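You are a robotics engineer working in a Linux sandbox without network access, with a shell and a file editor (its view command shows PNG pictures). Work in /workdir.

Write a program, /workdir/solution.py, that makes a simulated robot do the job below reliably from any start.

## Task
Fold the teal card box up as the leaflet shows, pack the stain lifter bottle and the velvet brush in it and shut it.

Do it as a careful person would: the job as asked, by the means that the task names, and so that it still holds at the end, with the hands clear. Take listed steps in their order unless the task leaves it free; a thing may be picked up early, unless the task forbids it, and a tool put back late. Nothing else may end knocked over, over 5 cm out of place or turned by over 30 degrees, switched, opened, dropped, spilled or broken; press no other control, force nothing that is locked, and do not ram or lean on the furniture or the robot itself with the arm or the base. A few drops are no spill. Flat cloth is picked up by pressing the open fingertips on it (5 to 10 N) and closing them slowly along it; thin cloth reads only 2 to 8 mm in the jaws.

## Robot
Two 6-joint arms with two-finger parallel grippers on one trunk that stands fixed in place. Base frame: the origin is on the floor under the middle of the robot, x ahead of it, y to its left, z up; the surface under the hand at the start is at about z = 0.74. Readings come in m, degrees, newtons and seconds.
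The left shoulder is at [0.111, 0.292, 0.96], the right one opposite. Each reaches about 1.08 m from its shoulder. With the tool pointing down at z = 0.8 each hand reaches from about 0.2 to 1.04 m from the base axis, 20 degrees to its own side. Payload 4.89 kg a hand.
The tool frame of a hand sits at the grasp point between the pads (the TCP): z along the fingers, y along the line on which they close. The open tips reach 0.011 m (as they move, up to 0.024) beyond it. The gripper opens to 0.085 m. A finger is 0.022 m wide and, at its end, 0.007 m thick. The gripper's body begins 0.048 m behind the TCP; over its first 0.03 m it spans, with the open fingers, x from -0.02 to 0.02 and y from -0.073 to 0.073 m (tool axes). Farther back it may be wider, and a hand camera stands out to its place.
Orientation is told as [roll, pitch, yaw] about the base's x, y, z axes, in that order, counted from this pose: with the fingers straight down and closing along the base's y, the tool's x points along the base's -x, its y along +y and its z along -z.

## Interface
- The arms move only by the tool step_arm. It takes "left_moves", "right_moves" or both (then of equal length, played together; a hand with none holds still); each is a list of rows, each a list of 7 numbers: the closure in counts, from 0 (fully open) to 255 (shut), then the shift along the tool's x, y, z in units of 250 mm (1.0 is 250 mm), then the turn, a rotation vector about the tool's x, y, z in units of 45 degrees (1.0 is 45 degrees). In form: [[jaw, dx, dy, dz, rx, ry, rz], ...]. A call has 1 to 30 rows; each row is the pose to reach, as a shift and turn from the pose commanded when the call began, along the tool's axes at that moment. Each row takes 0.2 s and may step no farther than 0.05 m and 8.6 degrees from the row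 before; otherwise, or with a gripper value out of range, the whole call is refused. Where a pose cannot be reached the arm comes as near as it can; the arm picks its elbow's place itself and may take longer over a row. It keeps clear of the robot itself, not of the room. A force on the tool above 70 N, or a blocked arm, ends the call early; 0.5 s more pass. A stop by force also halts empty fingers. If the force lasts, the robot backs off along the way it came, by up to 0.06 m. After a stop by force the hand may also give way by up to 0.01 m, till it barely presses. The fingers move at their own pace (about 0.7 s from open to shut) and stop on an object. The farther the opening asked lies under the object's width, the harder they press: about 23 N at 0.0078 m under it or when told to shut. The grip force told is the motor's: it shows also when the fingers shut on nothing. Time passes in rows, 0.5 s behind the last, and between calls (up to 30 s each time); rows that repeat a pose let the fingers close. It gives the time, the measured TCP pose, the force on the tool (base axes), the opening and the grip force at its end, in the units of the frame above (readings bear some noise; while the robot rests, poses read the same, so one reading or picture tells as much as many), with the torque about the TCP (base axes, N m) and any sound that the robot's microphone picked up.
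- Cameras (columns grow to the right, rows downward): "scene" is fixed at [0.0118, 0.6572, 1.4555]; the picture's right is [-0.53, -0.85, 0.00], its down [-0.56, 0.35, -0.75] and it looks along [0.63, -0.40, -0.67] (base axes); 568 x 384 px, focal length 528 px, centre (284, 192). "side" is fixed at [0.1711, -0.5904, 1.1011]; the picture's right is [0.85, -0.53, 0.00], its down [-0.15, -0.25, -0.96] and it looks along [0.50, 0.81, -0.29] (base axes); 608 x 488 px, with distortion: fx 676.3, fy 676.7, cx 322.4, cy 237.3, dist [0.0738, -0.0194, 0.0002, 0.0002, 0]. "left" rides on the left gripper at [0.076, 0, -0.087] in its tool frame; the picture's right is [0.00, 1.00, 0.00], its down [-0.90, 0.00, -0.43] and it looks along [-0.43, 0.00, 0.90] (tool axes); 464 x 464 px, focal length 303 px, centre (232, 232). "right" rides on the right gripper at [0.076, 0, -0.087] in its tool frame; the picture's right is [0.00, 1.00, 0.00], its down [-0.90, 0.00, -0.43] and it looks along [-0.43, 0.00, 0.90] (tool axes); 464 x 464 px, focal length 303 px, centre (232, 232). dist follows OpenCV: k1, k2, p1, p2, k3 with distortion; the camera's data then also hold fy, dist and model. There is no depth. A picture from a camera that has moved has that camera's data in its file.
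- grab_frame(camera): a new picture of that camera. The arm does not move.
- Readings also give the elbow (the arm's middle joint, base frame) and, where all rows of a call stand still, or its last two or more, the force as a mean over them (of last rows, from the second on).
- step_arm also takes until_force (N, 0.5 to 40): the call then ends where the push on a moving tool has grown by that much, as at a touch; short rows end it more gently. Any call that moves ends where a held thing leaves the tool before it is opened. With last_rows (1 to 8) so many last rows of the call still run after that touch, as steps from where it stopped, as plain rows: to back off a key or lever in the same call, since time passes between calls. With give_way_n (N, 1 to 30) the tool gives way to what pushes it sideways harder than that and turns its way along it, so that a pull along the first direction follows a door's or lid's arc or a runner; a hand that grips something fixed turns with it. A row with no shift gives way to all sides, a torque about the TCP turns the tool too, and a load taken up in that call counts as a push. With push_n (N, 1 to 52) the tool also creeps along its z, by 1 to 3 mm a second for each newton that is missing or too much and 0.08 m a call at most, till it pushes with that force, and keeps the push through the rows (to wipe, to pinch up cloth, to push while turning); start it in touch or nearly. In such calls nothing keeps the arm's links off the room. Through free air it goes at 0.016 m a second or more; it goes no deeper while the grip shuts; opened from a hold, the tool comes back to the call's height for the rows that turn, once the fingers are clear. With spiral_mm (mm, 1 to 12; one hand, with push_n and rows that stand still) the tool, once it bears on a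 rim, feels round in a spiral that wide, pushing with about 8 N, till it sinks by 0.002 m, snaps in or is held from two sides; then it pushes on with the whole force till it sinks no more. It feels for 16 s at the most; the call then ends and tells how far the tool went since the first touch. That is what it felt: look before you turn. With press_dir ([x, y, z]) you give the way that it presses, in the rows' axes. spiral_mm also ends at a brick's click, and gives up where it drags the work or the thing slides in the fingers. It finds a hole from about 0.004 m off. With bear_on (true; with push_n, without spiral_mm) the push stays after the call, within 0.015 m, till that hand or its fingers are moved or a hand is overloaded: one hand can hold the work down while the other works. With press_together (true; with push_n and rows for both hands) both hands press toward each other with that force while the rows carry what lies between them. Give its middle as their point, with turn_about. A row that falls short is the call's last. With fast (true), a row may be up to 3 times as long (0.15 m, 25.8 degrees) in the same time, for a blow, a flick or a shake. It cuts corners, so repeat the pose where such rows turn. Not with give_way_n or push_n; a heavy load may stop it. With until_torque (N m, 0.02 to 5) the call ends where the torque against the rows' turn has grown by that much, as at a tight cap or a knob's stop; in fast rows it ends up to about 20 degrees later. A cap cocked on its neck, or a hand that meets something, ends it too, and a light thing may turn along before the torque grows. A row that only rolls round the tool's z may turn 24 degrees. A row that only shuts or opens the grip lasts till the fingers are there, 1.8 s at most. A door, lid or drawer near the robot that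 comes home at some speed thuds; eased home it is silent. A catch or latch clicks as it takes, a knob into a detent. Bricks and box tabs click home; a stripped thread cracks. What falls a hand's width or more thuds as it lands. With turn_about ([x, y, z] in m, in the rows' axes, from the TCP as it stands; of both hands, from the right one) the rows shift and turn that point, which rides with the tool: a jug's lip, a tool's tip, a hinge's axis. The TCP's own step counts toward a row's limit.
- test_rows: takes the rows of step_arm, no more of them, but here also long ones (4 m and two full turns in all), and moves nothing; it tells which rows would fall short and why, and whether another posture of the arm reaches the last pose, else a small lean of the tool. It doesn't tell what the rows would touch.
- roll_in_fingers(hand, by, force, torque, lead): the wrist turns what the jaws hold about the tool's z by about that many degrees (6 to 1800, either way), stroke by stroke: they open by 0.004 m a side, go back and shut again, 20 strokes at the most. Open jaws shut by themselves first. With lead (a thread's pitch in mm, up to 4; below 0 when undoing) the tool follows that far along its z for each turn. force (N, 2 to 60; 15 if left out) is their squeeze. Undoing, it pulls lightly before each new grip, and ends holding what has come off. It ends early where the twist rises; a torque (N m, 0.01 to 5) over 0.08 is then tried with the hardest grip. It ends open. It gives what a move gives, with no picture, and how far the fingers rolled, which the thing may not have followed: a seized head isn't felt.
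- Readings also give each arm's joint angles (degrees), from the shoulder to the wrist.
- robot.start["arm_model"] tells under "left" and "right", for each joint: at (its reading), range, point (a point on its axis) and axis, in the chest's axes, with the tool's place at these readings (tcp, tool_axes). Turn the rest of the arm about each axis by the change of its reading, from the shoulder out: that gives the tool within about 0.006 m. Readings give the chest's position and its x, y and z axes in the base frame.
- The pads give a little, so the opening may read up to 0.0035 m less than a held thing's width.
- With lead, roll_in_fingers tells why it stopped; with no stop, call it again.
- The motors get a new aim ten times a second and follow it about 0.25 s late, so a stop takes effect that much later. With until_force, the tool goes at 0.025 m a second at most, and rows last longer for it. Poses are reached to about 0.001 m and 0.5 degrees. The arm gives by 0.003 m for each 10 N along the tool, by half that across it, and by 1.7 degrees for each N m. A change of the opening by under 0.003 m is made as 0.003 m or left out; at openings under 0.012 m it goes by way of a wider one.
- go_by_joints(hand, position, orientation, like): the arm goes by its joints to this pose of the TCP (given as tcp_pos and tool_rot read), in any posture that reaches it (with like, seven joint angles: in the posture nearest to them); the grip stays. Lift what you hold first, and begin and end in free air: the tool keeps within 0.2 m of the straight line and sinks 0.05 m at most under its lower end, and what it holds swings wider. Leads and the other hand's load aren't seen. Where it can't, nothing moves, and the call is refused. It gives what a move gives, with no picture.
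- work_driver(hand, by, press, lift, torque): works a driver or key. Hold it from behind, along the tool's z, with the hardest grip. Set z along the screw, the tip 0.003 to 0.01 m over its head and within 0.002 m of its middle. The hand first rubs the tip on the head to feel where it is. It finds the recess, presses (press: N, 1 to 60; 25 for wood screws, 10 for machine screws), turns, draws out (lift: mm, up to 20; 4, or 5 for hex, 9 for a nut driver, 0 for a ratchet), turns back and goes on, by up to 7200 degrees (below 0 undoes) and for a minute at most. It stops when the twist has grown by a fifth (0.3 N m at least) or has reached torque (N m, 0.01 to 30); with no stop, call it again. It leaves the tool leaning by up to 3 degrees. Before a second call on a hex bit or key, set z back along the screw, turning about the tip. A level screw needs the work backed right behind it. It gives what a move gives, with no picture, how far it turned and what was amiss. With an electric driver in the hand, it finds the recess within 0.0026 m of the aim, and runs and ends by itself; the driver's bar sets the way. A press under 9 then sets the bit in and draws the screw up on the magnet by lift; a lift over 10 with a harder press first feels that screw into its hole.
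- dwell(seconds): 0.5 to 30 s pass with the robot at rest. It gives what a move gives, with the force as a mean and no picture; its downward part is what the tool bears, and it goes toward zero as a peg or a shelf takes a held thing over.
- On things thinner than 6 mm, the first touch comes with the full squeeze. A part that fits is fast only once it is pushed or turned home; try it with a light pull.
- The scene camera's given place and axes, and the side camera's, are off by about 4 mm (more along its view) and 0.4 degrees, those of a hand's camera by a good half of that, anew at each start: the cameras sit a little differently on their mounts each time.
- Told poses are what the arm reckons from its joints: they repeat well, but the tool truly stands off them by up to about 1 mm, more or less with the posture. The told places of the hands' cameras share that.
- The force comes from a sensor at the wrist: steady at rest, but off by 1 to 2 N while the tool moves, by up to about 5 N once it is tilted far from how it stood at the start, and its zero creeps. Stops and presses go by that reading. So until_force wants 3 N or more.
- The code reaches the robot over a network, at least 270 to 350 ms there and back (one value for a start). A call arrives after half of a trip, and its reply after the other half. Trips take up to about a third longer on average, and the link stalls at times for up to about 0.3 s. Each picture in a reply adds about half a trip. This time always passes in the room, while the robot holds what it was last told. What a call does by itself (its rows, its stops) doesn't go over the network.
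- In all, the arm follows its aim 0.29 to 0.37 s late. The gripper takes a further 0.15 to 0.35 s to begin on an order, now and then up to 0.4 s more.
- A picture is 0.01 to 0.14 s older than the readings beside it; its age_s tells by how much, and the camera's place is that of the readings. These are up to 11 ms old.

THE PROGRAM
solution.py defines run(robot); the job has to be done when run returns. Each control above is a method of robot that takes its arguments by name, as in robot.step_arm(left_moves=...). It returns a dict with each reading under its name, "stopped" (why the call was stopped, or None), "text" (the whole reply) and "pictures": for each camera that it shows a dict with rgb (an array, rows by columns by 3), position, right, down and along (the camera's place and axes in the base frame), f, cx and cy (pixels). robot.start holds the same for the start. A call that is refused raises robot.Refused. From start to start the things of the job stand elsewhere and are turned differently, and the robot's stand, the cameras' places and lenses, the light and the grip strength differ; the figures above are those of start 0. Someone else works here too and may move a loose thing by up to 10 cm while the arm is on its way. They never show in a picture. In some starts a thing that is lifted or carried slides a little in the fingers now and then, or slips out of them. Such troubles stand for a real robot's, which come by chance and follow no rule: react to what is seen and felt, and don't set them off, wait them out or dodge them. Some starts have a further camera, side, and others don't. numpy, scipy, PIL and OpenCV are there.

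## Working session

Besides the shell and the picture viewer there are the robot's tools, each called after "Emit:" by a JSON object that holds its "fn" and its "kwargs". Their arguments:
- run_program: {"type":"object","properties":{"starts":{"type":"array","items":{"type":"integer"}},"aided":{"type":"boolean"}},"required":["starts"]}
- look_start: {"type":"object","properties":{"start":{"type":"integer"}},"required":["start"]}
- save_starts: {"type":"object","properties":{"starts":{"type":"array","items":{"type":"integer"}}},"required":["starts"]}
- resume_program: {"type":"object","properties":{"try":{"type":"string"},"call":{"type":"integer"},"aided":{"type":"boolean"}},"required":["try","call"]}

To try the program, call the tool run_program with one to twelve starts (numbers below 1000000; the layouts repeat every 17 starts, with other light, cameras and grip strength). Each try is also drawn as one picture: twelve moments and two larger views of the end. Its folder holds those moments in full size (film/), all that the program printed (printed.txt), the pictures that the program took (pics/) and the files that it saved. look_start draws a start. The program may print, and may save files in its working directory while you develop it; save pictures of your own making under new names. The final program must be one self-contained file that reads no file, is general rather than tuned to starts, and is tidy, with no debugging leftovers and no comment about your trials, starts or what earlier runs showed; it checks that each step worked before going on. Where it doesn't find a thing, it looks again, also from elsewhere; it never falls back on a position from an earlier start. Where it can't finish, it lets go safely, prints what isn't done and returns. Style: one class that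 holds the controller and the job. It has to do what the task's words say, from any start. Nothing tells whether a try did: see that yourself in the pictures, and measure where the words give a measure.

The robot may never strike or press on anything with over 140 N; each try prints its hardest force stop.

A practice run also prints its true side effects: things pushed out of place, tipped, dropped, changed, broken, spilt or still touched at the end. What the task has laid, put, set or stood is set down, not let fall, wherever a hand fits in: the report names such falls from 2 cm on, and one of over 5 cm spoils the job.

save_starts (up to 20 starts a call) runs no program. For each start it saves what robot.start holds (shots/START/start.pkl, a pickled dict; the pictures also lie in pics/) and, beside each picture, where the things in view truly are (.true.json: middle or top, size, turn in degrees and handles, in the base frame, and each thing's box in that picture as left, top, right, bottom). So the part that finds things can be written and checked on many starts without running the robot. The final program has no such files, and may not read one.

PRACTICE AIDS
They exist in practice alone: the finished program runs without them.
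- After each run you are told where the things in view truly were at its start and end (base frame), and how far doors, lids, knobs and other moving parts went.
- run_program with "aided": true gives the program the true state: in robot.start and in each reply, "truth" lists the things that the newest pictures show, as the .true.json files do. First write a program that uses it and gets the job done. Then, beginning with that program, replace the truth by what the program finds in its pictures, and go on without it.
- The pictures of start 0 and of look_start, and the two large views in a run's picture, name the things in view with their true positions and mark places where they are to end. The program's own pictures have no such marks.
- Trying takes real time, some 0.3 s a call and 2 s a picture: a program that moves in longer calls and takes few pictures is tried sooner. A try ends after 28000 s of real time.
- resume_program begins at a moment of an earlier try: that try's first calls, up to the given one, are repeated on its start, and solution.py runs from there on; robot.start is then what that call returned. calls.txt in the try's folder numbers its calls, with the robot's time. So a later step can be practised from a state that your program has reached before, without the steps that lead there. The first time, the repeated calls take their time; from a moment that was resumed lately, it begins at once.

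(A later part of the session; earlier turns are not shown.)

Emit:
{"fn": "resume_program", "kwargs": {"try": "044_start0", "call": 114, "aided": true}}

```text
start 0: the program ran to its end; ended at 340 s after 26 calls; force stops 0; side effects: none; picture: runs/051_start0/film.png
truly, at the start (base frame, m): teal card box middle [0.65, 0.086, 0.741], turned 17.0 degrees; stain lifter bottle middle [0.695, 0.559, 0.75], turned 1.0 degrees; teal card box inside top [0.65, 0.088, 0.743], turned 17.0 degrees; velvet brush middle [0.54, -0.133, 0.751], turned -81.0 degrees; teal card box lid flap middle [0.564, 0.368, 0.741], turned to 0.0 degrees (shut 90.0, open 0.0); teal card box left front ear middle [0.571, -0.048, 0.741], turned to -0.0 degrees (shut 90.0, open 0.0); teal card box right lid wing middle [0.691, 0.312, 0.741], turned to 0.0 degrees (shut 90.0, open 0.0); teal card box lid middle [0.591, 0.278, 0.741], turned to 0.0 degrees (shut 90.0, open 0.0); scrap tray middle [0.535, 0.715, 0.755], turned -90.0 degrees; teal card box inner wall middle [0.696, -0.065, 0.741], turned to 0.0 degrees (shut 90.0, open 0.0); teal card box wall top middle [0.689, -0.039, 0.741], turned to -0.0 degrees (shut 90.0, open 0.0); teal card box left side middle [0.54, 0.052, 0.741], turned to 0.0 degrees (shut 90.0, open 0.0); teal card box front wall middle [0.681, -0.013, 0.741], turned to -0.0 degrees (shut 90.0, open 0.0); screw button middle [0.655, 0.857, 0.935], turned -90.0 degrees; teal card box left lid wing middle [0.49, 0.25, 0.741], turned to 0.0 degrees (shut 90.0, open 0.0); teal card box right back ear middle [0.731, 0.218, 0.741], turned to 0.0 degrees (shut 90.0, open 0.0)
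truly, at the end (base frame, m): teal card box middle [0.611, 0.152, 0.742], turned -2.0 degrees; stain lifter bottle middle [0.695, 0.559, 0.75], turned 1.0 degrees; teal card box inside top [0.611, 0.154, 0.743], turned -2.0 degrees; velvet brush middle [0.54, -0.133, 0.751], turned -81.0 degrees; teal card box wall top middle [0.608, 0.076, 0.79], turned to 89.4 degrees (shut 90.0, open 0.0); teal card box inner wall middle [0.608, 0.08, 0.766], turned to 89.8 degrees (shut 90.0, open 0.0); teal card box front wall middle [0.608, 0.073, 0.766], turned to 89.4 degrees (shut 90.0, open 0.0); teal card box left front ear middle [0.546, 0.078, 0.766], turned to 89.6 degrees (shut 90.0, open 0.0); teal card box right front ear middle [0.671, 0.074, 0.766], turned to 89.6 degrees (shut 90.0, open 0.0); teal card box right side middle [0.703, 0.149, 0.766], turned to 89.2 degrees (shut 90.0, open 0.0); teal card box left side middle [0.519, 0.155, 0.766], turned to 89.2 degrees (shut 90.0, open 0.0); teal card box back wall middle [0.615, 0.255, 0.742], turned to -0.1 degrees (shut 90.0, open 0.0); teal card box right back ear middle [0.711, 0.251, 0.765], turned to -10.6 degrees (shut 90.0, open 0.0); teal card box left back ear middle [0.516, 0.257, 0.765], turned to -14.9 degrees (shut 90.0, open 0.0); teal card box lid middle [0.618, 0.353, 0.741], turned to 0.1 degrees (shut 90.0, open 0.0); teal card box right lid wing middle [0.723, 0.352, 0.742], turned to 0.1 degrees (shut 90.0, open 0.0)
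truly, parts that move: teal card box lid flap turns from 90 (shut) to 0 (open) degrees: 0 at the start, 0 to 0 on the way, 0 at the end; teal card box left front ear turns from 90 (shut) to 0 (open) degrees: -0 at the start, -0 to 108.6 on the way, 89.6 at the end; teal card box right lid wing turns from 90 (shut) to 0 (open) degrees: 0 at the start, 0 to 0.1 on the way, 0.1 at the end; teal card box lid turns from 90 (shut) to 0 (open) degrees: 0 at the start, -0.6 to 0.1 on the way, 0.1 at the end; teal card box inner wall turns from 90 (shut) to 0 (open) degrees: 0 at the start, 0 to 107.1 on the way, 89.8 at the end; teal card box wall top turns from 90 (shut) to 0 (open) degrees: -0 at the start, -0 to 92.2 on the way, 89.4 at the end; teal card box left side turns from 90 (shut) to 0 (open) degrees: 0 at the start, 0 to 89.3 on the way, 89.2 at the end; teal card box front wall turns from 90 (shut) to 0 (open) degrees: -0 at the start, -0 to 91.7 on the way, 89.4 at the end
```

```bash
cd /workdir && cut -c1-140 $(dev/L)/log.txt | tail -70
```

```text
   281.0 F [  0.1 -51.8 205.2] f[ 0.2 -0.9 -0.1]   
L0 err [-0.5  2.2 -0.2] [[141, 147]]   0.2s
   284.1 F [   0.3 -158.9   47.8] f[1.4 1.8 0.1]   
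   287.6 F [  0.7 -84.9  62.5] f[ 0.8 -2.6 -0.5] fw=90 wt=5 iw=26  
   291.1 F [  0.8 -77.   57. ] f[-2.2 -2.4 24. ] wt=17 iw=46 nfe=106 ffe=102  
   293.3 B [-0.1 44.4 33.5] f[ 0.7 -0.2 -0.7] fw=92 wt=19 iw=44 nfe=108 ffe=104  
   298.1 B [ -0.3 -39.3  98.2] f[ 0.8  0.1 -0.3] wt=22 iw=41 ffe=103  
   300.5 B [  0.4 -35.6  74.2] f[1.9 1.6 2.2] wt=24 nfe=103 ffe=100  
     F [  1.4 -66.4  61.6] [-4.4 -0.1 26. ] [-0.8  2.2 -0.3] [0.615, 0.228, 0.741]
   302.3 B [  0.  -32.4  58.5] f[-0.2  2.2  1.6] fw=88 wt=49 iw=38 nfe=91 ffe=92  
     F [  1.5 -66.8  59.9] [-3.3 -0.2 23.4] [-1.   2.2 -0.4] [0.615, 0.228, 0.742]
   304.3 B [  0.8 -30.8  46.2] f[2.3 0.7 1.9] wt=64 iw=36 nfe=93 ffe=94  
     F [  2.1 -66.3  58. ] [-0.2  1.3 18.3] [-1.3  2.1 -0.3] [0.616, 0.228, 0.741]
   306.1 B [  1.1 -31.7  34.3] f[1.3 0.3 2.8] wt=70 iw=44 fs=87 ffe=93  
     F [  2.2 -66.1  57.7] [ 0.1  1.6 17.8] [-1.3  2.1 -0.3] [0.616, 0.228, 0.741]
   308.0 B [  0.4 -37.8  22.3] f[0.7 2.2 1.9] wt=83 iw=47 ns=88 nfe=90 fs=88 ffe=90  
     F [  2.1 -67.1  57.6] [ 0.  -0.4 17.2] [-1.3  2.1 -0.3] [0.616, 0.228, 0.741]
   309.6 B [  0.6 -44.5  13.5] f[1.3 2.  3.6] wt=87 iw=58  
     F [  2.2 -66.7  57.7] [ 0.3  0.7 17.3] [-1.3  2.1 -0.3] [0.616, 0.228, 0.741]
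   311.1 B [  0.7 -47.2   9.8] f[1.  2.1 2.4] iw=65  
     F [  2.1 -66.4  57.6] [ 0.4  1.  17.3] [-1.3  2.1 -0.3] [0.616, 0.228, 0.742]
   312.7 B [  0.7 -47.4   8.3] f[-4.3  0.3 27.3] wt=90  
     F [  2.1 -66.3  57.5] [ 1.7  2.2 15.8] [-1.3  2.6 -0.3] [0.616, 0.227, 0.741]
   316.0 F [  1.  -92.1  23.1] f[ 1.1 -6.1  1.8] fw=91 iw=63 nfe=92 ffe=92  
     F [  1.  -82.2  27.7] [ 1.1 -6.1  1.8] [-1.3  2.6 -0.3] [0.616, 0.227, 0.741]
   317.9 B [  0.5 -47.2  10.3] f[1.  2.7 0. ] fw=88 wt=92 nfe=90 ffe=90  
     F [  1.4 -80.9  27.4] [ 1.3 -2.9  0.9] [-0.9 -0.1 -0.6] [0.615, 0.23, 0.741]
   319.4 B [  0.9 -53.3  10.6] f[-0.6  9.   0.2] iw=68  
     F [  1.7 -82.5  27.3] [ 2.4 -6.6  1.9] [-1.   1.9 -0.6] [0.615, 0.228, 0.741]
   321.1 B [  1.4 -58.6  11.4] f[-0.4 17.2  2.4] wt=85 iw=79  
     F [  2.2 -84.8  27.3] [  2.  -13.6   1.5] [-1.4  4.4 -0.9] [0.615, 0.226, 0.741]
   322.5 B [  1.2 -66.4  12.8] f[-0.5 16.8  4.3] fw=90 wt=70 iw=106  
     F [  1.9 -85.   27. ] [  2.4 -14.    0.2] [-1.2  5.2 -0.8] [0.615, 0.225, 0.741]
   324.1 B [  1.7 -71.3  12.2] f[-0.2 26.   4.5] wt=73  
     F [  2.5 -87.6  27. ] [  2.4 -22.3   2. ] [-1.4  7.9 -1.3] [0.614, 0.222, 0.741]
   327.8 B [ 0.8  8.9 83. ] f[ 1.  -0.3 -0.4] wt=76 iw=103  
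     F [  1.3 -79.7  27. ] [ 1.6  1.2 -0.7] [-0.1 -1.  -1.1] [0.614, 0.231, 0.741]
   331.3 F [ -0.2 -99.9  65.2] f[ 1.7  1.3 -0.3]   
   333.3 F [  0.1 -73.5  56.9] f[ 0.2 -0.4  0.6]   
   338.1 F [  0.1 -72.4  49.7] f[-7.4 -2.  30.1] wt=89 iw=90 nfe=91 ffe=91 click, click 
   340.3 F [ -0.2 -74.4  89. ] f[0.4 0.1 0.4]   
```

```bash
cd /workdir && grep -n "plan\|spot" runs/044_start2/log.txt | cut -c1-130; sed -n '/^== 10/,$p' runs/044_start2/log.txt | cut -c1-170 | tail -32; sed -n '/^== 10/,/^== 12/p' runs/044_start13/log.txt | cut -c1-170 | tail -15
```

```text
18:spot bottle [652.8 705.4] 136.3 0.88 [-0.2 -1.6] 0.3
19:spot brush [716.   22.8] 167.9 0.95 [ 0.  -0.2] -0.1
24:plan [724.6 381.3 150.7] [684.  331.3 180. ]
27:spot brush [715.7  22.8] 168.2 0.98 [-0.3 -0.2] 0.2
46:plan [694.2 347.6 171.9] [690.  327.6 180. ]
54:plan [691.4 328.1 180.1] [691.4 328.1 180.1]
265:spot bottle [652.9 704.1] 136.2 0.98 [-0.1 -2.9] 0.2
281:spot brush [494.2  76.7] 25.7 0.52 [-55.8  57.7] 70.7
285:spot brush [550.  18.] 134.6 0.96 [ 0. -1.] -0.4
== 10 pack the bottle 673.9
   676.9 F [ -0.5   2.5 204.5] f[ 0.1 -0.4 -1.3]   
   678.4 B [  0.5 227.4 205. ] f[-0.4  0.5  0.8]   
L42 err [-0.7  3.  -0. ] [[204, 206], [126, 129]] wt=96(89) nbe=96(89)  0.3s
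   683.2 B [-218.9  565.1  276.1] f[0.4 0.7 0.5]   
   686.5 F [ -46.1 -392.1  129.3] f[-0.1  0.5 -0.5] g72   
spot bottle [652.9 704.1] 136.2 0.98 [-0.1 -2.9] 0.2
   689.9 F [ -47.  -391.3   33.1] f[ 0.4 -0.3 -0.5] g72   
   692.2 F [ -47.6 -390.6    1.8] f[ 0.4 -0.6 -0.6] g72   
   694.9 F [ -47.6 -390.6    2. ] f[ 0.3 -0.9 -0.4] g44   
   696.4 F [ -47.5 -390.6   18.1] f[ 0.4  0.2 -2.2] g44  bottle@[652. 706. 767.] y-44.0 t0  
   702.9 F [31.2  2.5 71.4] f[ 0.5  0.5 -2. ] g44  bottle@[727. 312. 820.] y89.0 t0  
   706.7 F [31.4  1.9  4.8] f[0.2 0.3 1.1] g44  bottle@[727. 312. 753.] y90.0 t0  
   709.2 F [31.4  1.9  4.2] f[-0.1  0.5 -0.7] g53   
   711.7 F [ 30.8   1.7 127.9] f[ 0.5  0.4 -1.1] g53   
== 11 pack the brush 711.7
   718.4 F [  1.5   2.7 205. ] f[ 0.6  0.1 -1.4]   
   722.0 B [  0.3 227.2 203.4] f[0.3 1.7 0.4]   
L43 err [-0.4  3.5  0. ] [[203, 203], [126, 129]] wt=97(89) nbe=96(89)  0.3s
   724.9 B [  0.  226.9 205.7] f[0.  0.8 1.1]   
   728.6 B [-220.7  563.7  274.3] f[-0.5  0.7  0.9]   
   731.6 F [-143.5  293.7  130.4] f[ 0.5 -0.4  0. ] g66   
spot brush [494.2  76.7] 25.7 0.52 [-55.8  57.7] 70.7
   735.4 F [-143.3  293.5  249.2] f[ 0.1  0.5 -1.1] g66   
   739.9 F [-148.2 -266.   293. ] f[-0.2  0.2 -1.3] g85 B [-143.5  293.5  294.8] f[-0.1  1.   0.5] g85   
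   742.9 F [-148.7 -265.8  295. ] f[-0.2 -0.3 -1.2] B [-142.1  293.4  294.6] f[0.1 0.3 0.4]   
spot brush [550.  18.] 134.6 0.96 [ 0. -1.] -0.4
   749.0 F [-143.4  215.1  213.2] f[  2.6 -17.2   1.6] g66   
!! left hand out of reach, approached as far as the arm can: row 13 (row 13: the arm would meet the other arm; short by 0.041 m and 3.0 degrees)

   707.8 F [  0.5   1.7 205.2] f[ 0.4 -0.  -0.3]   
   711.5 B [ -0.2 226.6 205.1] f[ 0.7  0.1 -0.2]   
L43 err [0.6 1.1 0.2] [[158, 158], [130, 134]]   0.3s
   716.0 B [-109.9  634.5  274.2] f[ 0.7  0.2 -0.3]   
   719.4 F [-31.9 380.6 128. ] f[0.6 0.2 0.4] g66   
spot brush [559.3   1.6] 149.9 0.95 [-0.7  0.6] -0.1
   722.9 F [-33.3 377.   31.4] f[ 0.6 -0.   0.1] g66   
   725.1 F [-32.5 378.9   2.9] f[ 0.2 -0.  -0.1] g66   
   727.9 F [-32.5 378.7   2.9] f[-0.1  0.   0.5] g38   
   729.3 F [-32.7 378.7  18.9] f[-0.2  0.1 -0.3] g38   brush@[560.   2. 767.] y150.0 t0  
   735.8 F [-34.2   2.2  73.7] f[ 0.1  0.4 -0.9] g38   brush@[578. 378. 822.] y-93.0 t0  
   740.0 F [-34.6   2.1   6. ] f[ 0.2 -0.   0.3] g38   brush@[577. 378. 754.] y-93.0 t0  stopped in row 2 (left hand): the force on the tool changed by as much
   742.4 F [-34.5   2.1   6.1] f[0.4 0.1 0. ] g47   
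   744.9 F [-35.5   1.4 128.3] f[ 0.5  0.5 -0.1] g47   
== 12 shut the lid 744.9
```

```bash
cd /workdir && ls runs/044_start2/pics | grep png | tail -7; python3 - <<'EOF'
import cv2,glob,numpy as np
f=sorted(glob.glob('/workdir/runs/044_start2/pics/*.png'))[-5:]
g=sorted(glob.glob('/workdir/runs/044_start13/pics/*.png'))
ims=[cv2.imread(x) for x in f[:3]]
cv2.imwrite('/workdir/dev/a.png',np.hstack(ims))
EOF
```

```text
332_left.png
333_right.png
337_left.png
340_left.png
341_right.png
343_left.png
344_right.png
```

View /workdir/dev/a.png

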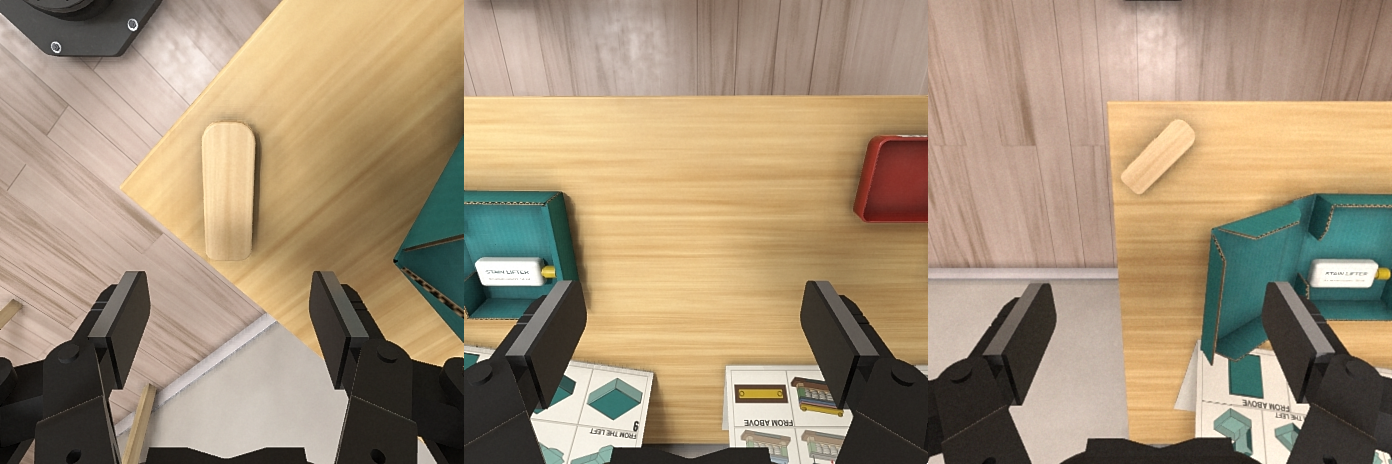

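```bash
cd /workdir && wc -l src/*.py && cat src/0_head.py src/1_class.py src/2_motion.py
```

```text
   90 src/0_head.py
   63 src/1_class.py
  123 src/2_motion.py
  179 src/3_vision.py
   80 src/4_room.py
  263 src/5_prepare.py
  283 src/6_fold.py
    4 src/9_tail.py
 1085 total
"""Fold a roll-end card box, pack a bottle and a brush in it and shut it.

Lengths are in mm, angles in degrees and forces in N. The box frame has its origin on the table under the
middle of the box's floor, y toward the lid and x away from the robot (the blank is symmetric in x).
"""
import re
from itertools import product

import cv2
import numpy as np
from scipy.ndimage import binary_opening, distance_transform_edt, label, map_coordinates
from scipy.spatial.transform import Rotation

HANDS = ("left", "right")
X, Y, Z = np.eye(3)
OPEN = 85.3  # the widest gap of the fingers
SPAN = 795  # the most that upper arm and forearm are asked to span


def vec(*parts):
    return np.array(parts, float)


def sin(angle):
    return np.sin(np.radians(angle))


def cos(angle):
    return np.cos(np.radians(angle))


def turn(axis, angle):
    """Rotation matrix about a unit axis."""
    cross = np.array([[0, -axis[2], axis[1]], [axis[2], 0, -axis[0]], [-axis[1], axis[0], 0]])
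    return np.eye(3) + sin(angle) * cross + (1 - cos(angle)) * cross @ cross


def tool(yaw=0.0, lean=0.0):
    """Tool axes. Yaw 0 has the camera toward -x, 90 toward -y; a positive lean tips the wrist toward +y."""
    return turn(X, -lean) @ turn(Z, yaw) @ np.diag([-1.0, 1.0, -1.0])


def tip(x=0.0, y=0.0, gap=9.7):
    """A point on the end of the fingers in tool axes; they reach farther as they close."""
    return vec(x, y, np.sqrt(57.5 ** 2 - (gap / 2 - 5.6) ** 2) - 33)


def both_sides(*half):
    """A symmetric outline from its corners at x > 0."""
    return [*half, *[(-x, y) for x, y in half[::-1]]]


# The flat blank. Each panel: its parent, a point of its crease, the way out from the crease, its outline.
PANELS = {
    "floor": (None, (0, 0), Y, both_sides((91.4, -79.1), (91.4, 79.1))),
    "front wall": ("floor", (0, -79.1), -Y, both_sides((91.4, -127.2), (91.4, -79.1))),
    "wall top": ("front wall", (0, -127.2), -Y, both_sides((88.4, -133.9), (88.8, -127.2))),
    "inner wall": ("wall top", (0, -133.9), -Y, both_sides(
        (33, -179.7), (36, -183.3), (65, -183.3), (68, -179.7), (86, -179.7), (88.4, -133.9))),
    "back wall": ("floor", (0, 79.1), Y, both_sides((91.4, 79.1), (91.4, 127))),
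    "lid": ("back wall", (0, 127), Y, both_sides((87, 127), (87, 275.1))),
    "flap": ("lid", (0, 275.1), Y, both_sides((82, 275.1), (70, 313.8))),
}
SIDES = {"near": -1, "far": 1}
for which, sign in SIDES.items():
    for part, (parent, crease, way, corners) in {
        "side": ("floor", (91.4, 0), X, [(91.4, -75.7), (139.4, -75.7), (139.4, 75.7), (91.4, 75.7)]),
        "front ear": (which + " side", (0, -75.7), -Y,
                      [(94.5, -135.4), (128, -135.4), (137.5, -115), (137.5, -75.7), (94.5, -75.7)]),
        "back ear": (which + " side", (0, 75.7), Y, [(94.5, 75.7), (137.5, 75.7), (137.5, 110.5), (127.5, 130), (94.5, 130)]),
        "wing": ("lid", (87, 0), X, [(87, 133), (100, 138), (112, 150), (126.7, 176), (126.7, 251.5), (87, 267.4)]),
    }.items():
        PANELS[f"{which} {part}"] = (parent, (sign * crease[0], crease[1]), way * [sign, 1, 1],
                                     [(sign * x, y) for x, y in corners[::sign]])
CARD = 3.0
TABLE = 740.0
# The box's place and crease angles; "rocked" is 1 while the lid lies on the table and the tray stands up instead.
FLAT = {"x": 0.0, "y": 0.0, "z": TABLE, "yaw": 0.0, "rocked": 0, **dict.fromkeys(PANELS, 0.0)}
# The ways in which the front wall's three panels come to rest: raised, creased at the top, and rolled in.
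ROLL = [dict(zip(("front wall", "wall top", "inner wall"), angles)) for angles in ((45, 7, 19), (52, 50, 20), (90, 90, 90))]

# What the blank and the fingertips sweep while folding, and where a fingertip needs the table under it.
ZONE = both_sides((25, -213), (95, -188), (150, -132), (170, -25), (170, 5), (150, 130), (158, 185), (158, 230),
                  (130, 255), (75, 318), (25, 347))
FOOTHOLDS = [(-152, -10), (-140, 205), (0, -194), (0, 327)]

# The things to pack: length, width and height of the outline that shows, and yellowness against the table.
ITEMS = {"bottle": (97, 44, 12, (-1, -0.17)), "brush": (109, 38, 21, (-0.22, 0.1))}
CELL = 2.0
ROOM = np.stack(np.mgrid[340:1000:CELL, -340:940:CELL], -1)  # x and y of the cells of a top view


class BoxPacker:
    """Controller and job. self.state holds the box's place, its crease angles and the cameras' errors."""

    def __init__(self, robot):
        self.robot, self.reply = robot, robot.start
        self.shoulder = {hand: 1000 * (vec(*robot.start["chest position"]) + robot.start["arm_model"][hand]["point"][0])
                         for hand in HANDS}
        self.aim = {hand: self.measured(hand) for hand in HANDS}
        self.opening = dict.fromkeys(HANDS, OPEN)
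        self.state = dict(FLAT)
        self.mirror, self.fore, self.aft = 1, "right", "left"
        self.tint, self.bare, self.edge = {}, None, None
        self.items, self.held, self.heard = {}, None, ""

    def steps_of_job(self):
        return [
            ("find the blank, the bottle and the brush", self.survey),
            ("lay the blank where the hands have room", self.make_room),
            ("fold up the sides", self.fold_sides),
            ("turn in the front ears", self.fold_front_ears),
            ("raise the front wall", self.raise_front_wall),
            ("roll the inner wall over till it clicks", self.roll_inner_wall),
            ("turn in the back ears", self.fold_back_ears),
            ("raise the back wall", self.raise_back_wall),
            ("fold the lid's wings and flap", self.fold_lid),
            ("set the tray back on its floor", self.set_upright),
            ("pack the bottle", lambda: self.pack("bottle")),
            ("pack the brush", lambda: self.pack("brush")),
            ("shut the lid", self.shut),
        ]

    def run(self):
        """Every step checks its own result and may be begun again; each gets three tries."""
        steps = self.steps_of_job()
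        for number, (words, step) in enumerate(steps):
            for _ in range(3):
                try:
                    step()
                    break
                except (RuntimeError, self.robot.Refused) as trouble:
                    print(f"Trying to {words}: {trouble}")
                    self.let_go()
            else:
                print("Not done: " + "; ".join(words for words, _ in steps[number:]))
                return
        print("The box is folded, packed and shut.")

    def let_go(self):
        """Set down what is carried, release the card and draw both hands up."""
        for hand in HANDS:
            try:
                self.aim[hand] = self.measured(hand)
                if self.held == hand:
                    place, axes = self.aim[hand]
                    self.play({hand: [(vec(*place[:2], self.state["z"] + 22), axes)]}, until_force=5)
                    self.held = None
                if self.opening[hand] == 0 and self.gap(hand) > 1.5:
                    self.grip(hand, self.gap(hand) + 12)
                self.withdraw(hand)
            except (RuntimeError, self.robot.Refused) as trouble:
                print(f"Letting go with the {hand} hand: {trouble}")

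    # ------------------------------------------------------------------ arms

    def measured(self, hand):
        roll_pitch_yaw = Rotation.from_euler("xyz", self.reply[hand + "_tool_rot"], degrees=True)
        return 1000 * vec(*self.reply[hand + "_tcp_pos"]), roll_pitch_yaw.as_matrix() @ tool()

    def force(self, hand):
        return vec(*self.reply[hand + "_force"])

    def gap(self, hand):
        return 1000 * self.reply[hand + "_finger_gap"]

    def stretch(self, hand, tips, along):
        """How far the upper arm and forearm must span to put the fingertips there, pointing along."""
        side = np.sign(self.shoulder[hand][1])
        wrist = tips - 266 * along - self.shoulder[hand]
        bearing = np.arctan2(wrist[..., 1], wrist[..., 0]) + side * np.arcsin(133 / np.hypot(wrist[..., 0], wrist[..., 1]))
        across = np.stack([-np.sin(bearing), np.cos(bearing), 0 * bearing], -1)
        link = np.cross(along, across)
        return np.linalg.norm(wrist + 133 * side * across - 100 * link / np.linalg.norm(link, axis=-1, keepdims=True), axis=-1)

    @staticmethod
    def split(axes):
        """Tool axes as a lean (rotation vector) and a yaw; blending these keeps the wrist within its range."""
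        hinge = np.cross(-Z, axes[:, 2])
        lean = hinge / np.sinc(np.arccos(np.clip(-axes[2, 2], -1, 1)) / np.pi)
        upright = Rotation.from_rotvec(-lean).as_matrix() @ axes
        return np.r_[np.degrees(lean), np.degrees(np.arctan2(-upright[1, 0], -upright[0, 0]))]

    def rows(self, start, poses, pace):
        """Poses on straight lines from start through the given ones, at most pace mm and 8 degrees apart."""
        out = []
        for end in poses:
            a, b = self.split(start[1]), self.split(end[1])
            swing = np.linalg.norm(b[:3] - a[:3]) + abs(b[3] - a[3])
            count = int(max(1, np.ceil(np.linalg.norm(end[0] - start[0]) / pace), np.ceil(swing / 8)))
            for share in np.arange(1, count + 1) / count:
                mix = a + share * (b - a)
                axes = Rotation.from_rotvec(mix[:3], degrees=True).as_matrix() @ tool(mix[3])
                out.append((start[0] + share * (end[0] - start[0]), axes))
            start = end
        return out

    def play(self, tracks, pace=42, wait=0, free=False, **options):
        """Move one or both hands through poses in the base frame; returns whether until_force ended the move.

        wait adds seconds at the last pose. free says that the hands end in the air, where the measured
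        pose tells what was commanded.
        """
        rows = {hand: self.rows(self.aim[hand], poses, pace) for hand, poses in tracks.items()}
        count = max(map(len, rows.values())) + int(round(wait / 0.2))
        rows = {hand: poses + poses[-1:] * (count - len(poses)) for hand, poses in rows.items()}
        for first in range(0, count, 30):
            moves = {}
            for hand, poses in rows.items():
                place, axes = self.aim[hand]
                closure = float(np.clip(255 * (1 - self.opening[hand] / OPEN), 0, 255))
                moves[hand + "_moves"] = [
                    [closure, *(axes.T @ (p - place) / 250).tolist(),
                     *(Rotation.from_matrix(axes.T @ r).as_rotvec(degrees=True) / 45).tolist()]
                    for p, r in poses[first:first + 30]]
                self.aim[hand] = poses[first:first + 30][-1]
            self.reply = self.robot.step_arm(**moves, **options)
            self.heard += str(self.reply.get("heard") or "")
            short = re.search(r".*out of reach.*", self.reply["text"])
            if self.reply["stopped"] or short:
                self.aim = {hand: self.measured(hand) for hand in HANDS}
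                if short or "until_force" not in options:
                    raise RuntimeError(short.group(0) if short else self.reply["stopped"])
                return True
        if free:
            self.aim.update({hand: self.measured(hand) for hand in rows})
        return False

    def grip(self, hand, opening):
        self.opening[hand] = opening
        self.play({hand: [self.aim[hand]]}, wait=0.8)

    def withdraw(self, hand, height=110):
        """Draw a hand back along its fingers, then straight up, till its tips are at that height."""
        place, axes = self.aim[hand]
        short = self.state["z"] + height - (place + axes @ tip())[2]
        if short > 1:
            back = min(short, 25) * -axes[:, 2]
            self.play({hand: [(place + back, axes), (place + back + Z * (short - back[2]), axes)]}, free=True)

    def frame(self, state=None):
        """Origin and axes of the box frame; they are mirrored where that makes x point away from the robot."""
        state = state or self.state
        return vec(state["x"], state["y"], state["z"]), turn(Z, state["yaw"]) @ np.diag([self.mirror, 1, 1])

    def error(self, hand, kind, state=None):
        """How far a hand's "arm" stands off its told place, or its camera's "mount" or "tilt" off the told one."""
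        return vec(*[(state or self.state).get((hand, kind, i), 0) for i in range(3)])

    def pose(self, hand, place, axes, point=tip()):
        """The TCP pose that puts a point of the tool on a place in the base frame."""
        return place - axes @ point - self.error(hand, "arm"), axes

    def poses(self, hand, places, axes, point=tip(), state=None):
        """The same for places in the box frame; axes is one for all, or a list with one for each."""
        origin, basis = self.frame(state)
        flip = vec(1, self.mirror, 1)
        each = axes if isinstance(axes, list) else [axes] * len(places)
        return [self.pose(hand, origin + basis @ place, basis @ r * flip, point * flip) for place, r in zip(places, each)]

    def go(self, hand, places, axes, point=tip(), **options):
        return self.play({hand: self.poses(hand, places, axes, point)}, **options)

    def where(self, hand, point=tip()):
        """Where a point of the tool is, in the box frame."""
        origin, basis = self.frame()
        place, axes = self.measured(hand)
        return basis.T @ (place + axes @ (point * [1, self.mirror, 1]) + self.error(hand, "arm") - origin)

    def hover(self, hand, place, axes, point=tip(), opening=0):
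        """Take a hand over the box's walls to a place in the air."""
        rise = self.aim[hand][0] + Z * max(85 - self.where(hand)[2], 0), self.aim[hand][1]
        self.opening[hand] = opening
        self.play({hand: [rise, *self.poses(hand, [(*place[:2], max(place[2], 85))], axes, point)]}, free=True)
        if place[2] < 85:
            self.go(hand, [place], axes, point, pace=20, free=True)
```

```bash
cd /workdir && cat src/6_fold.py src/9_tail.py
```

```text
    # ------------------------------------------------------------------ folding

    def park(self, hand, y=None):
        """Take a hand high over the box's middle line, by default to where its camera is over its own end."""
        (origin, basis), placed = self.frame(), self.placed(self.state)
        ys = [(placed[name][0] @ (*corner, 0) + placed[name][1] - origin) @ basis[:, 1]
              for name, panel in PANELS.items() for corner in panel[3]]
        usual, yaw = (min(ys) + 85, 90) if hand == self.fore else (max(max(ys) - 45, min(ys) + 310), -90)
        self.hover(hand, (0, usual if y is None else y, 205), tool(yaw))

    def look(self, hand, *doubtful, y=None, **options):
        self.park(hand, y)
        return self.locate(*doubtful, hands=[hand], **options)

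    def look_at(self, hand, name, y):
        """Look at a panel at y; the fore hand has to go along the box for those at the back."""
        self.look(hand, name, y=y - 70 if hand == self.fore and y > 100 else None)

    def look_with_both(self, *doubtful):
        for hand in HANDS:
            self.withdraw(hand, 85)
        for hand in sorted(HANDS, key=lambda hand: abs(self.where(hand)[1] - 100)):
            self.park(hand)
        return self.locate(*doubtful)

    def hold(self, hand, y, press):
        """Pin the card to the table at y on its middle line; press is how far the arm is sprung."""
        axes, point = (tool(0, 35), tip(0, 7)) if hand == self.aft else (tool(0, -25), tip(0, -7))
        if np.linalg.norm(self.where(hand, point) - (0, y, 2)) < 15:
            return
        self.look_with_both()
        radius = y - 79.1
        slope = self.state["back wall"] * (1 - self.state["rocked"] if radius > 0 else 0)
        self.hover(hand, (0, 79.1 + radius * cos(slope), 14 + radius * sin(slope)), axes, point)
        self.go(hand, [(0, y, -press)], axes, point, pace=6)
        self.state["rocked"] = int(radius > 0)

    def fold(self, hand, name, hinge, length, axes, top, wait, least):
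        """Fold a panel up from the table and over to top, so that it springs back to least or more.

        A flat panel is first broken out of the plane by pressing on its edge and rising.
        """
        way = PANELS[name][2]
        corner = tip(-11 * np.sign(axes[:, 0] @ way))
        drop = 0.27 * length
        arm, radius = length - 10.5, length - drop + 2

        def at(out, up):
            return hinge + out * way + up * Z

        def arc(angle):
            if angle < 90:
                return at((length - 1) * cos(angle) + 1.5 * sin(angle), max(2, 1.5 + length * sin(angle) - drop))
            return at(radius * cos(angle) + 1.5 * sin(angle), 1.5 + radius * sin(angle) - 1.5 * cos(angle))

        for _ in range(6):
            self.look_at(hand, name, hinge[1])
            if self.state[name] > least:
                return
            self.hover(hand, at(length + 7, 8), axes, corner)
            if self.state[name] < 7:
                self.go(hand, [at(length + 7, -0.5), at(arm, -0.5)]
                        + [at(arm * cos(a), arm * sin(a) - 0.5) for a in np.linspace(0, 50, 8)[1:]], axes, corner, pace=5.5)
                self.go(hand, [at(length + 7, arm * sin(50))], axes, corner, pace=15)
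                self.state[name] = 15.0
            else:
                self.go(hand, [at(length + 4, 2)] + [arc(a) for a in np.linspace(20, top, 14)], axes, corner, wait=wait)
                self.go(hand, [arc(a) for a in np.linspace(top, 50, 6)[1:]] + [at(length * cos(50) + 5, 65)], axes, corner)
                self.state[name] = 0.6 * top - 7
                self.state.update({ear: -12.0 for ear, panel in PANELS.items() if panel[0] == name})
        raise RuntimeError(f"the {name} doesn't stay up")

    def fold_sides(self):
        self.hold(self.aft, 50, 20)
        for which, sign in SIDES.items():
            self.fold(self.fore, which + " side", vec(sign * 91.4, -10, 0), 48, tool(), 156, 3.5, 72)

    def fold_ears(self, hand, end, way):
        """Sweep both ears at one end round their creases, well past square."""
        for which, sign in SIDES.items():
            name = f"{which} {end} ear"

            def swept(angle, z=14):
                return sign * (94 - 42 * sin(angle) + 13 * cos(angle)), way * (75.7 + 42 * cos(angle) + 13 * sin(angle)), z

            for _ in range(3):
                self.look_at(hand, name, way * 150)
                if self.state[name] > 60:
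                    break
                self.hover(hand, (sign * 136, way * 118, 14), tool())
                self.go(hand, [swept(angle) for angle in np.linspace(0, 157, 14)], tool(), wait=3)
                self.go(hand, [swept(angle) for angle in np.linspace(157, 60, 6)[1:]] + [swept(60, 85)], tool())
                self.state[name] = 90.0
            else:
                raise RuntimeError(f"the {name} doesn't stay in")

    def fold_front_ears(self):
        self.hold(self.aft, 50, 20)
        self.fold_ears(self.fore, "front", -1)
        for sign in SIDES.values():
            corner = tip(sign * 11)
            self.hover(self.fore, (sign * 110, -50, 32), tool(), corner)
            self.go(self.fore, [(sign * 91, -50, 32), (sign * 110, -50, 32)], tool(), corner, pace=10)

    def raise_front_wall(self):
        """Curl the flat end off the table, then swing it up against the ears."""
        hand, axes, corner = self.fore, tool(90), tip(-11)
        self.hold(self.aft, 50, 20)

        def at(out, up):
            return 0, -79.1 - out, up

        def arc(angle):
            return at(90 * cos(angle), max(2, 90 * sin(angle) - 10.5))

        for _ in range(5):
            self.look(hand, "front wall", "inner wall")
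            if self.state["front wall"] > 30:
                return
            self.hover(hand, at(108, 8), axes, corner)
            if self.state["front wall"] + self.state["wall top"] + self.state["inner wall"] < 10:
                self.go(hand, [at(108, -0.5), at(93, -0.5), at(91, 12), at(87, 24), at(81, 33), at(75, 38)],
                        axes, corner, pace=5.5, wait=1.5)
                self.go(hand, [at(87, 28), at(108, 22)], axes, corner, pace=10)
                self.state.update({"wall top": 4.0, "inner wall": 20.0})
            else:
                self.go(hand, [at(106, 2)] + [arc(a) for a in np.linspace(8, 100, 16)], axes, corner, wait=2.5)
                self.go(hand, [arc(a) for a in np.linspace(100, 50, 5)[1:]] + [at(80, 85)], axes, corner)
                self.state["front wall"] = 45.0
        raise RuntimeError("the front wall doesn't stay up")

    @staticmethod
    def on_inner_wall(front, top, inner, along):
        """A point on the inner wall's outer face for these crease angles."""
        def way(angle):
            return vec(0, -cos(angle), sin(angle))
        slope = front + top + inner
        return vec(0, -79.1, 1.5) + 48.1 * way(front) + 6.7 * way(front + top) + along * way(slope) + 1.5 * way(slope - 90)

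    def roll_inner_wall(self):
        """Crease the wall's top over the ears, roll the inner wall down and press its tabs into their slots."""
        hand, axes, lead, trail = self.fore, tool(90), tip(-11), tip(11)
        for _ in range(6):
            self.hold(self.aft, 50, 20)
            self.look(hand, options=ROLL)
            if self.state["inner wall"] > 60 and self.heard.count("click") >= 2:
                return
            if self.state["wall top"] < 30:
                self.go(hand, [(0, -160, 130), (0, -160, 85), (0, -149, 52)], axes, lead, free=True)
                self.go(hand, [(0, -128, 52), (0, -117, 56), (0, -105, 61), (0, -89, 66), (0, -72, 66.5)], axes, lead, pace=8)
                self.go(hand, [(0, -65, 62), (0, -61, 57), (0, -60, 52), (0, -60, 34)], axes, lead, pace=2, wait=4)
                self.go(hand, [(0, -61, 54), (0, -70, 70), (0, -85, 95)], axes, lead, pace=10, free=True)
                self.state.update(ROLL[1])
                continue
            if self.state["inner wall"] < 60:
                self.go(hand, [(0, -76, 110)], axes, lead, free=True)
                self.go(hand, [(0, -76, 95)] + [self.on_inner_wall(*angles, 46) + 2 * Y for angles in (
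                    (52, 52, 20), (62, 56, 24), (72, 62, 27), (80, 68, 29))], axes, lead, pace=10)
            else:
                self.hover(hand, (0, -40, 50), axes, trail)
            self.go(hand, [(0, -54, 44), (0, -54, 33), (0, -54, 12)], [axes] + [tool(90, 10)] * 2, trail, pace=3)
            self.go(hand, [(0, -82, 11)], tool(90, 10), trail, pace=2, wait=1)
            self.go(hand, [(0, -55, 11), (0, -50, 80)], [tool(90, 10), axes], trail, pace=12)
            self.go(hand, [(0, -74, 80), (0, -74, 56)], axes, free=True)
            self.go(hand, [(0, -74, 36)], axes, pace=1.5, wait=2)
            self.go(hand, [(0, -74, 85)], axes, pace=15)
            self.state.update(ROLL[2], **{which + " side": 89.0 for which in SIDES})
        raise RuntimeError("the tabs haven't clicked home")

    def helper_and_worker(self):
        """For the ears and wings at the back: the arm that reaches their far side more easily does the folding."""
        origin, basis = self.frame()
        return sorted(HANDS, key=lambda hand: -self.stretch(hand, origin + basis @ (140, 160, 0), -Z))

    def fold_back_ears(self):
        helper, worker = self.helper_and_worker()
        self.hold(helper, 0 if helper == self.fore else 252, 14)
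        self.fold_ears(worker, "back", 1)

    def raise_back_wall(self):
        """Pin the back wall and rock the tray up against it, so that no other crease can give instead."""
        hand, axes, corner = self.fore, tool(90), tip(-11)

        def arc(angles):
            return [(0, 79.1 - (154 - a / 6) * cos(a), (154 - a / 6) * sin(a) - 0.5) for a in angles]

        for _ in range(4):
            self.hold(self.aft, 100, 20)
            self.look(hand, "back wall")
            if self.state["back wall"] > 30:
                return
            self.hover(hand, (0, -92, 8), axes, corner)
            self.go(hand, [(0, -88, -0.5)] + arc((0, 5, 10)), axes, corner, pace=4)
            self.go(hand, arc(np.linspace(15, 92, 16)), axes, corner, pace=20, wait=3.5)
            self.go(hand, arc(np.linspace(85, 35, 6)) + [(0, -80, 100), (0, -90, 160)], axes, corner, pace=20)
            self.state["back wall"] = 41.0
        raise RuntimeError("the back wall doesn't stay up")

    def fold_lid(self):
        helper, worker = self.helper_and_worker()
        self.hold(helper, 165 if helper == self.fore else 252, 14)
        for which, sign in SIDES.items():
            hinge = vec(sign * 87, 215 if helper == self.fore else 202, 0)
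            self.fold(worker, which + " wing", hinge, 39, tool(), 165, 3.5, 82)
        self.hold(self.fore, 165, 14)
        self.fold(self.aft, "flap", vec(0, 275.1, 0), 38.4, tool(-90), 126, 1.5, 58)

    def set_upright(self):
        """Take the lid by a wing and swing it up, so that the tray comes down gently on its floor."""
        hand, crease, grasp = self.aft, vec(0, 79.1, 1.5), vec(-86, 225, 16)
        for _ in range(3):
            self.look_with_both("back wall")
            if not self.state["rocked"]:
                return
            angles = np.linspace(0, self.state["back wall"], 10)
            places = [crease + turn(X, a) @ (grasp + min(a / 5, 2) * Y - crease) for a in angles]
            leans = [tool(90, 45 - a) for a in angles]
            self.hover(hand, grasp, leans[0], opening=30)
            self.grip(hand, 0)
            self.go(hand, places, leans, pace=10)
            self.grip(hand, 30)
            self.go(hand, [places[-1] + 85 * Z], leans[-1], pace=20)
            self.state["rocked"] = 0
        raise RuntimeError("the tray doesn't come down")

    @staticmethod
    def on_lid(wall, lid, along, flap=None, out=0):
        """A point on the lid's outer face or, with a flap angle, that far out on the flap's."""
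        def way(angle):
            return vec(0, cos(angle), sin(angle))
        slope = wall + lid + (flap or 0)
        return vec(0, 79.1, 1.5) + 47.9 * way(wall) + along * way(wall + lid) + out * way(slope) + 1.5 * way(slope - 90)

    # ------------------------------------------------------------------ packing and shutting

    def pack(self, name):
        """Lay an item lengthwise in its own half of the box and see that it is there."""
        for _ in range(3):
            self.look_with_both()
            target = self.footprint([(32 if name == "bottle" else -35, 2)])[0]
            if name not in self.items:
                self.look_for(name)
            middle = self.items[name][0]
            hand = self.carrier(middle, target)
            origin, basis = self.frame()
            behind = (np.linspace(middle, target, 9) - origin[:2]) @ basis[:2, 1]
            heights = np.interp(behind, (30, 160), (75, 200))
            self.carry(name, hand, target, self.state["yaw"] + 90, CARD, heights)
            return

    def shut(self):
        """Push the lid over, tuck its flap in behind the front wall with the other hand and press it home."""
        fore, aft, pusher, tucker = self.fore, self.aft, tool(90, 55), tool(90, -20)

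        def push(wall, lid, along=85):
            normal = vec(0, sin(wall + lid), -cos(wall + lid))
            return self.on_lid(wall, lid, along) + normal * (11 * abs(pusher[:, 0] @ normal))

        def tuck(lid, flap, out=26):
            return self.on_lid(90.5, lid, 148.1, flap, out)

        self.look_with_both("back wall")
        self.hover(fore, (0, -80, 60), tucker)
        self.go(fore, [(0, -80, 44)], tucker, pace=5)
        self.look(aft)
        self.go(aft, [(0, 330, 170)], pusher, free=True)
        self.go(aft, [(0, 300, 110), (0, 260, 50)], pusher, free=True)
        self.go(aft, [push(a, 0, 85 + 0.8 * max(0, 70 - a)) for a in np.linspace(33, 91, 9)]
                + [push(91, a) for a in np.linspace(0, 55, 9)[1:]], pusher)
        self.go(fore, [(0, -84, 56), (0, -125, 75)], tucker, free=True)
        self.go(aft, [push(90.5, 61), push(90.5, 67)], pusher)
        self.go(fore, [(0, -105, 95)] + [tuck(67, a) for a in (50, 65, 80, 95, 105, 114)], tucker, tip(-11))
        closing = ((71, 26), (74, 26), (76, 26), (78, 23), (79.5, 19))
        self.play({aft: self.poses(aft, [push(90.5, a) for a, _ in closing], pusher),
                   fore: self.poses(fore, [tuck(a, 112, out) for a, out in closing], tucker, tip(-11))})
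        self.go(fore, [(0, -95, 70), (0, -130, 100)], tucker)
        self.go(aft, [push(90.5, a) for a in (84, 90, 97)], pusher, pace=2.5, wait=2.5)
        self.go(aft, [push(90.5, a) for a in (88, 80, 50)], pusher, pace=8)
        self.state.update({"back wall": 88.0, "lid": 94.0, "flap": 86.0})
        self.look_with_both("lid", "flap")
        if self.state["back wall"] + self.state["lid"] < 176:
            raise RuntimeError("the lid hasn't stayed shut")


def run(robot):
    BoxPacker(robot).run()
```

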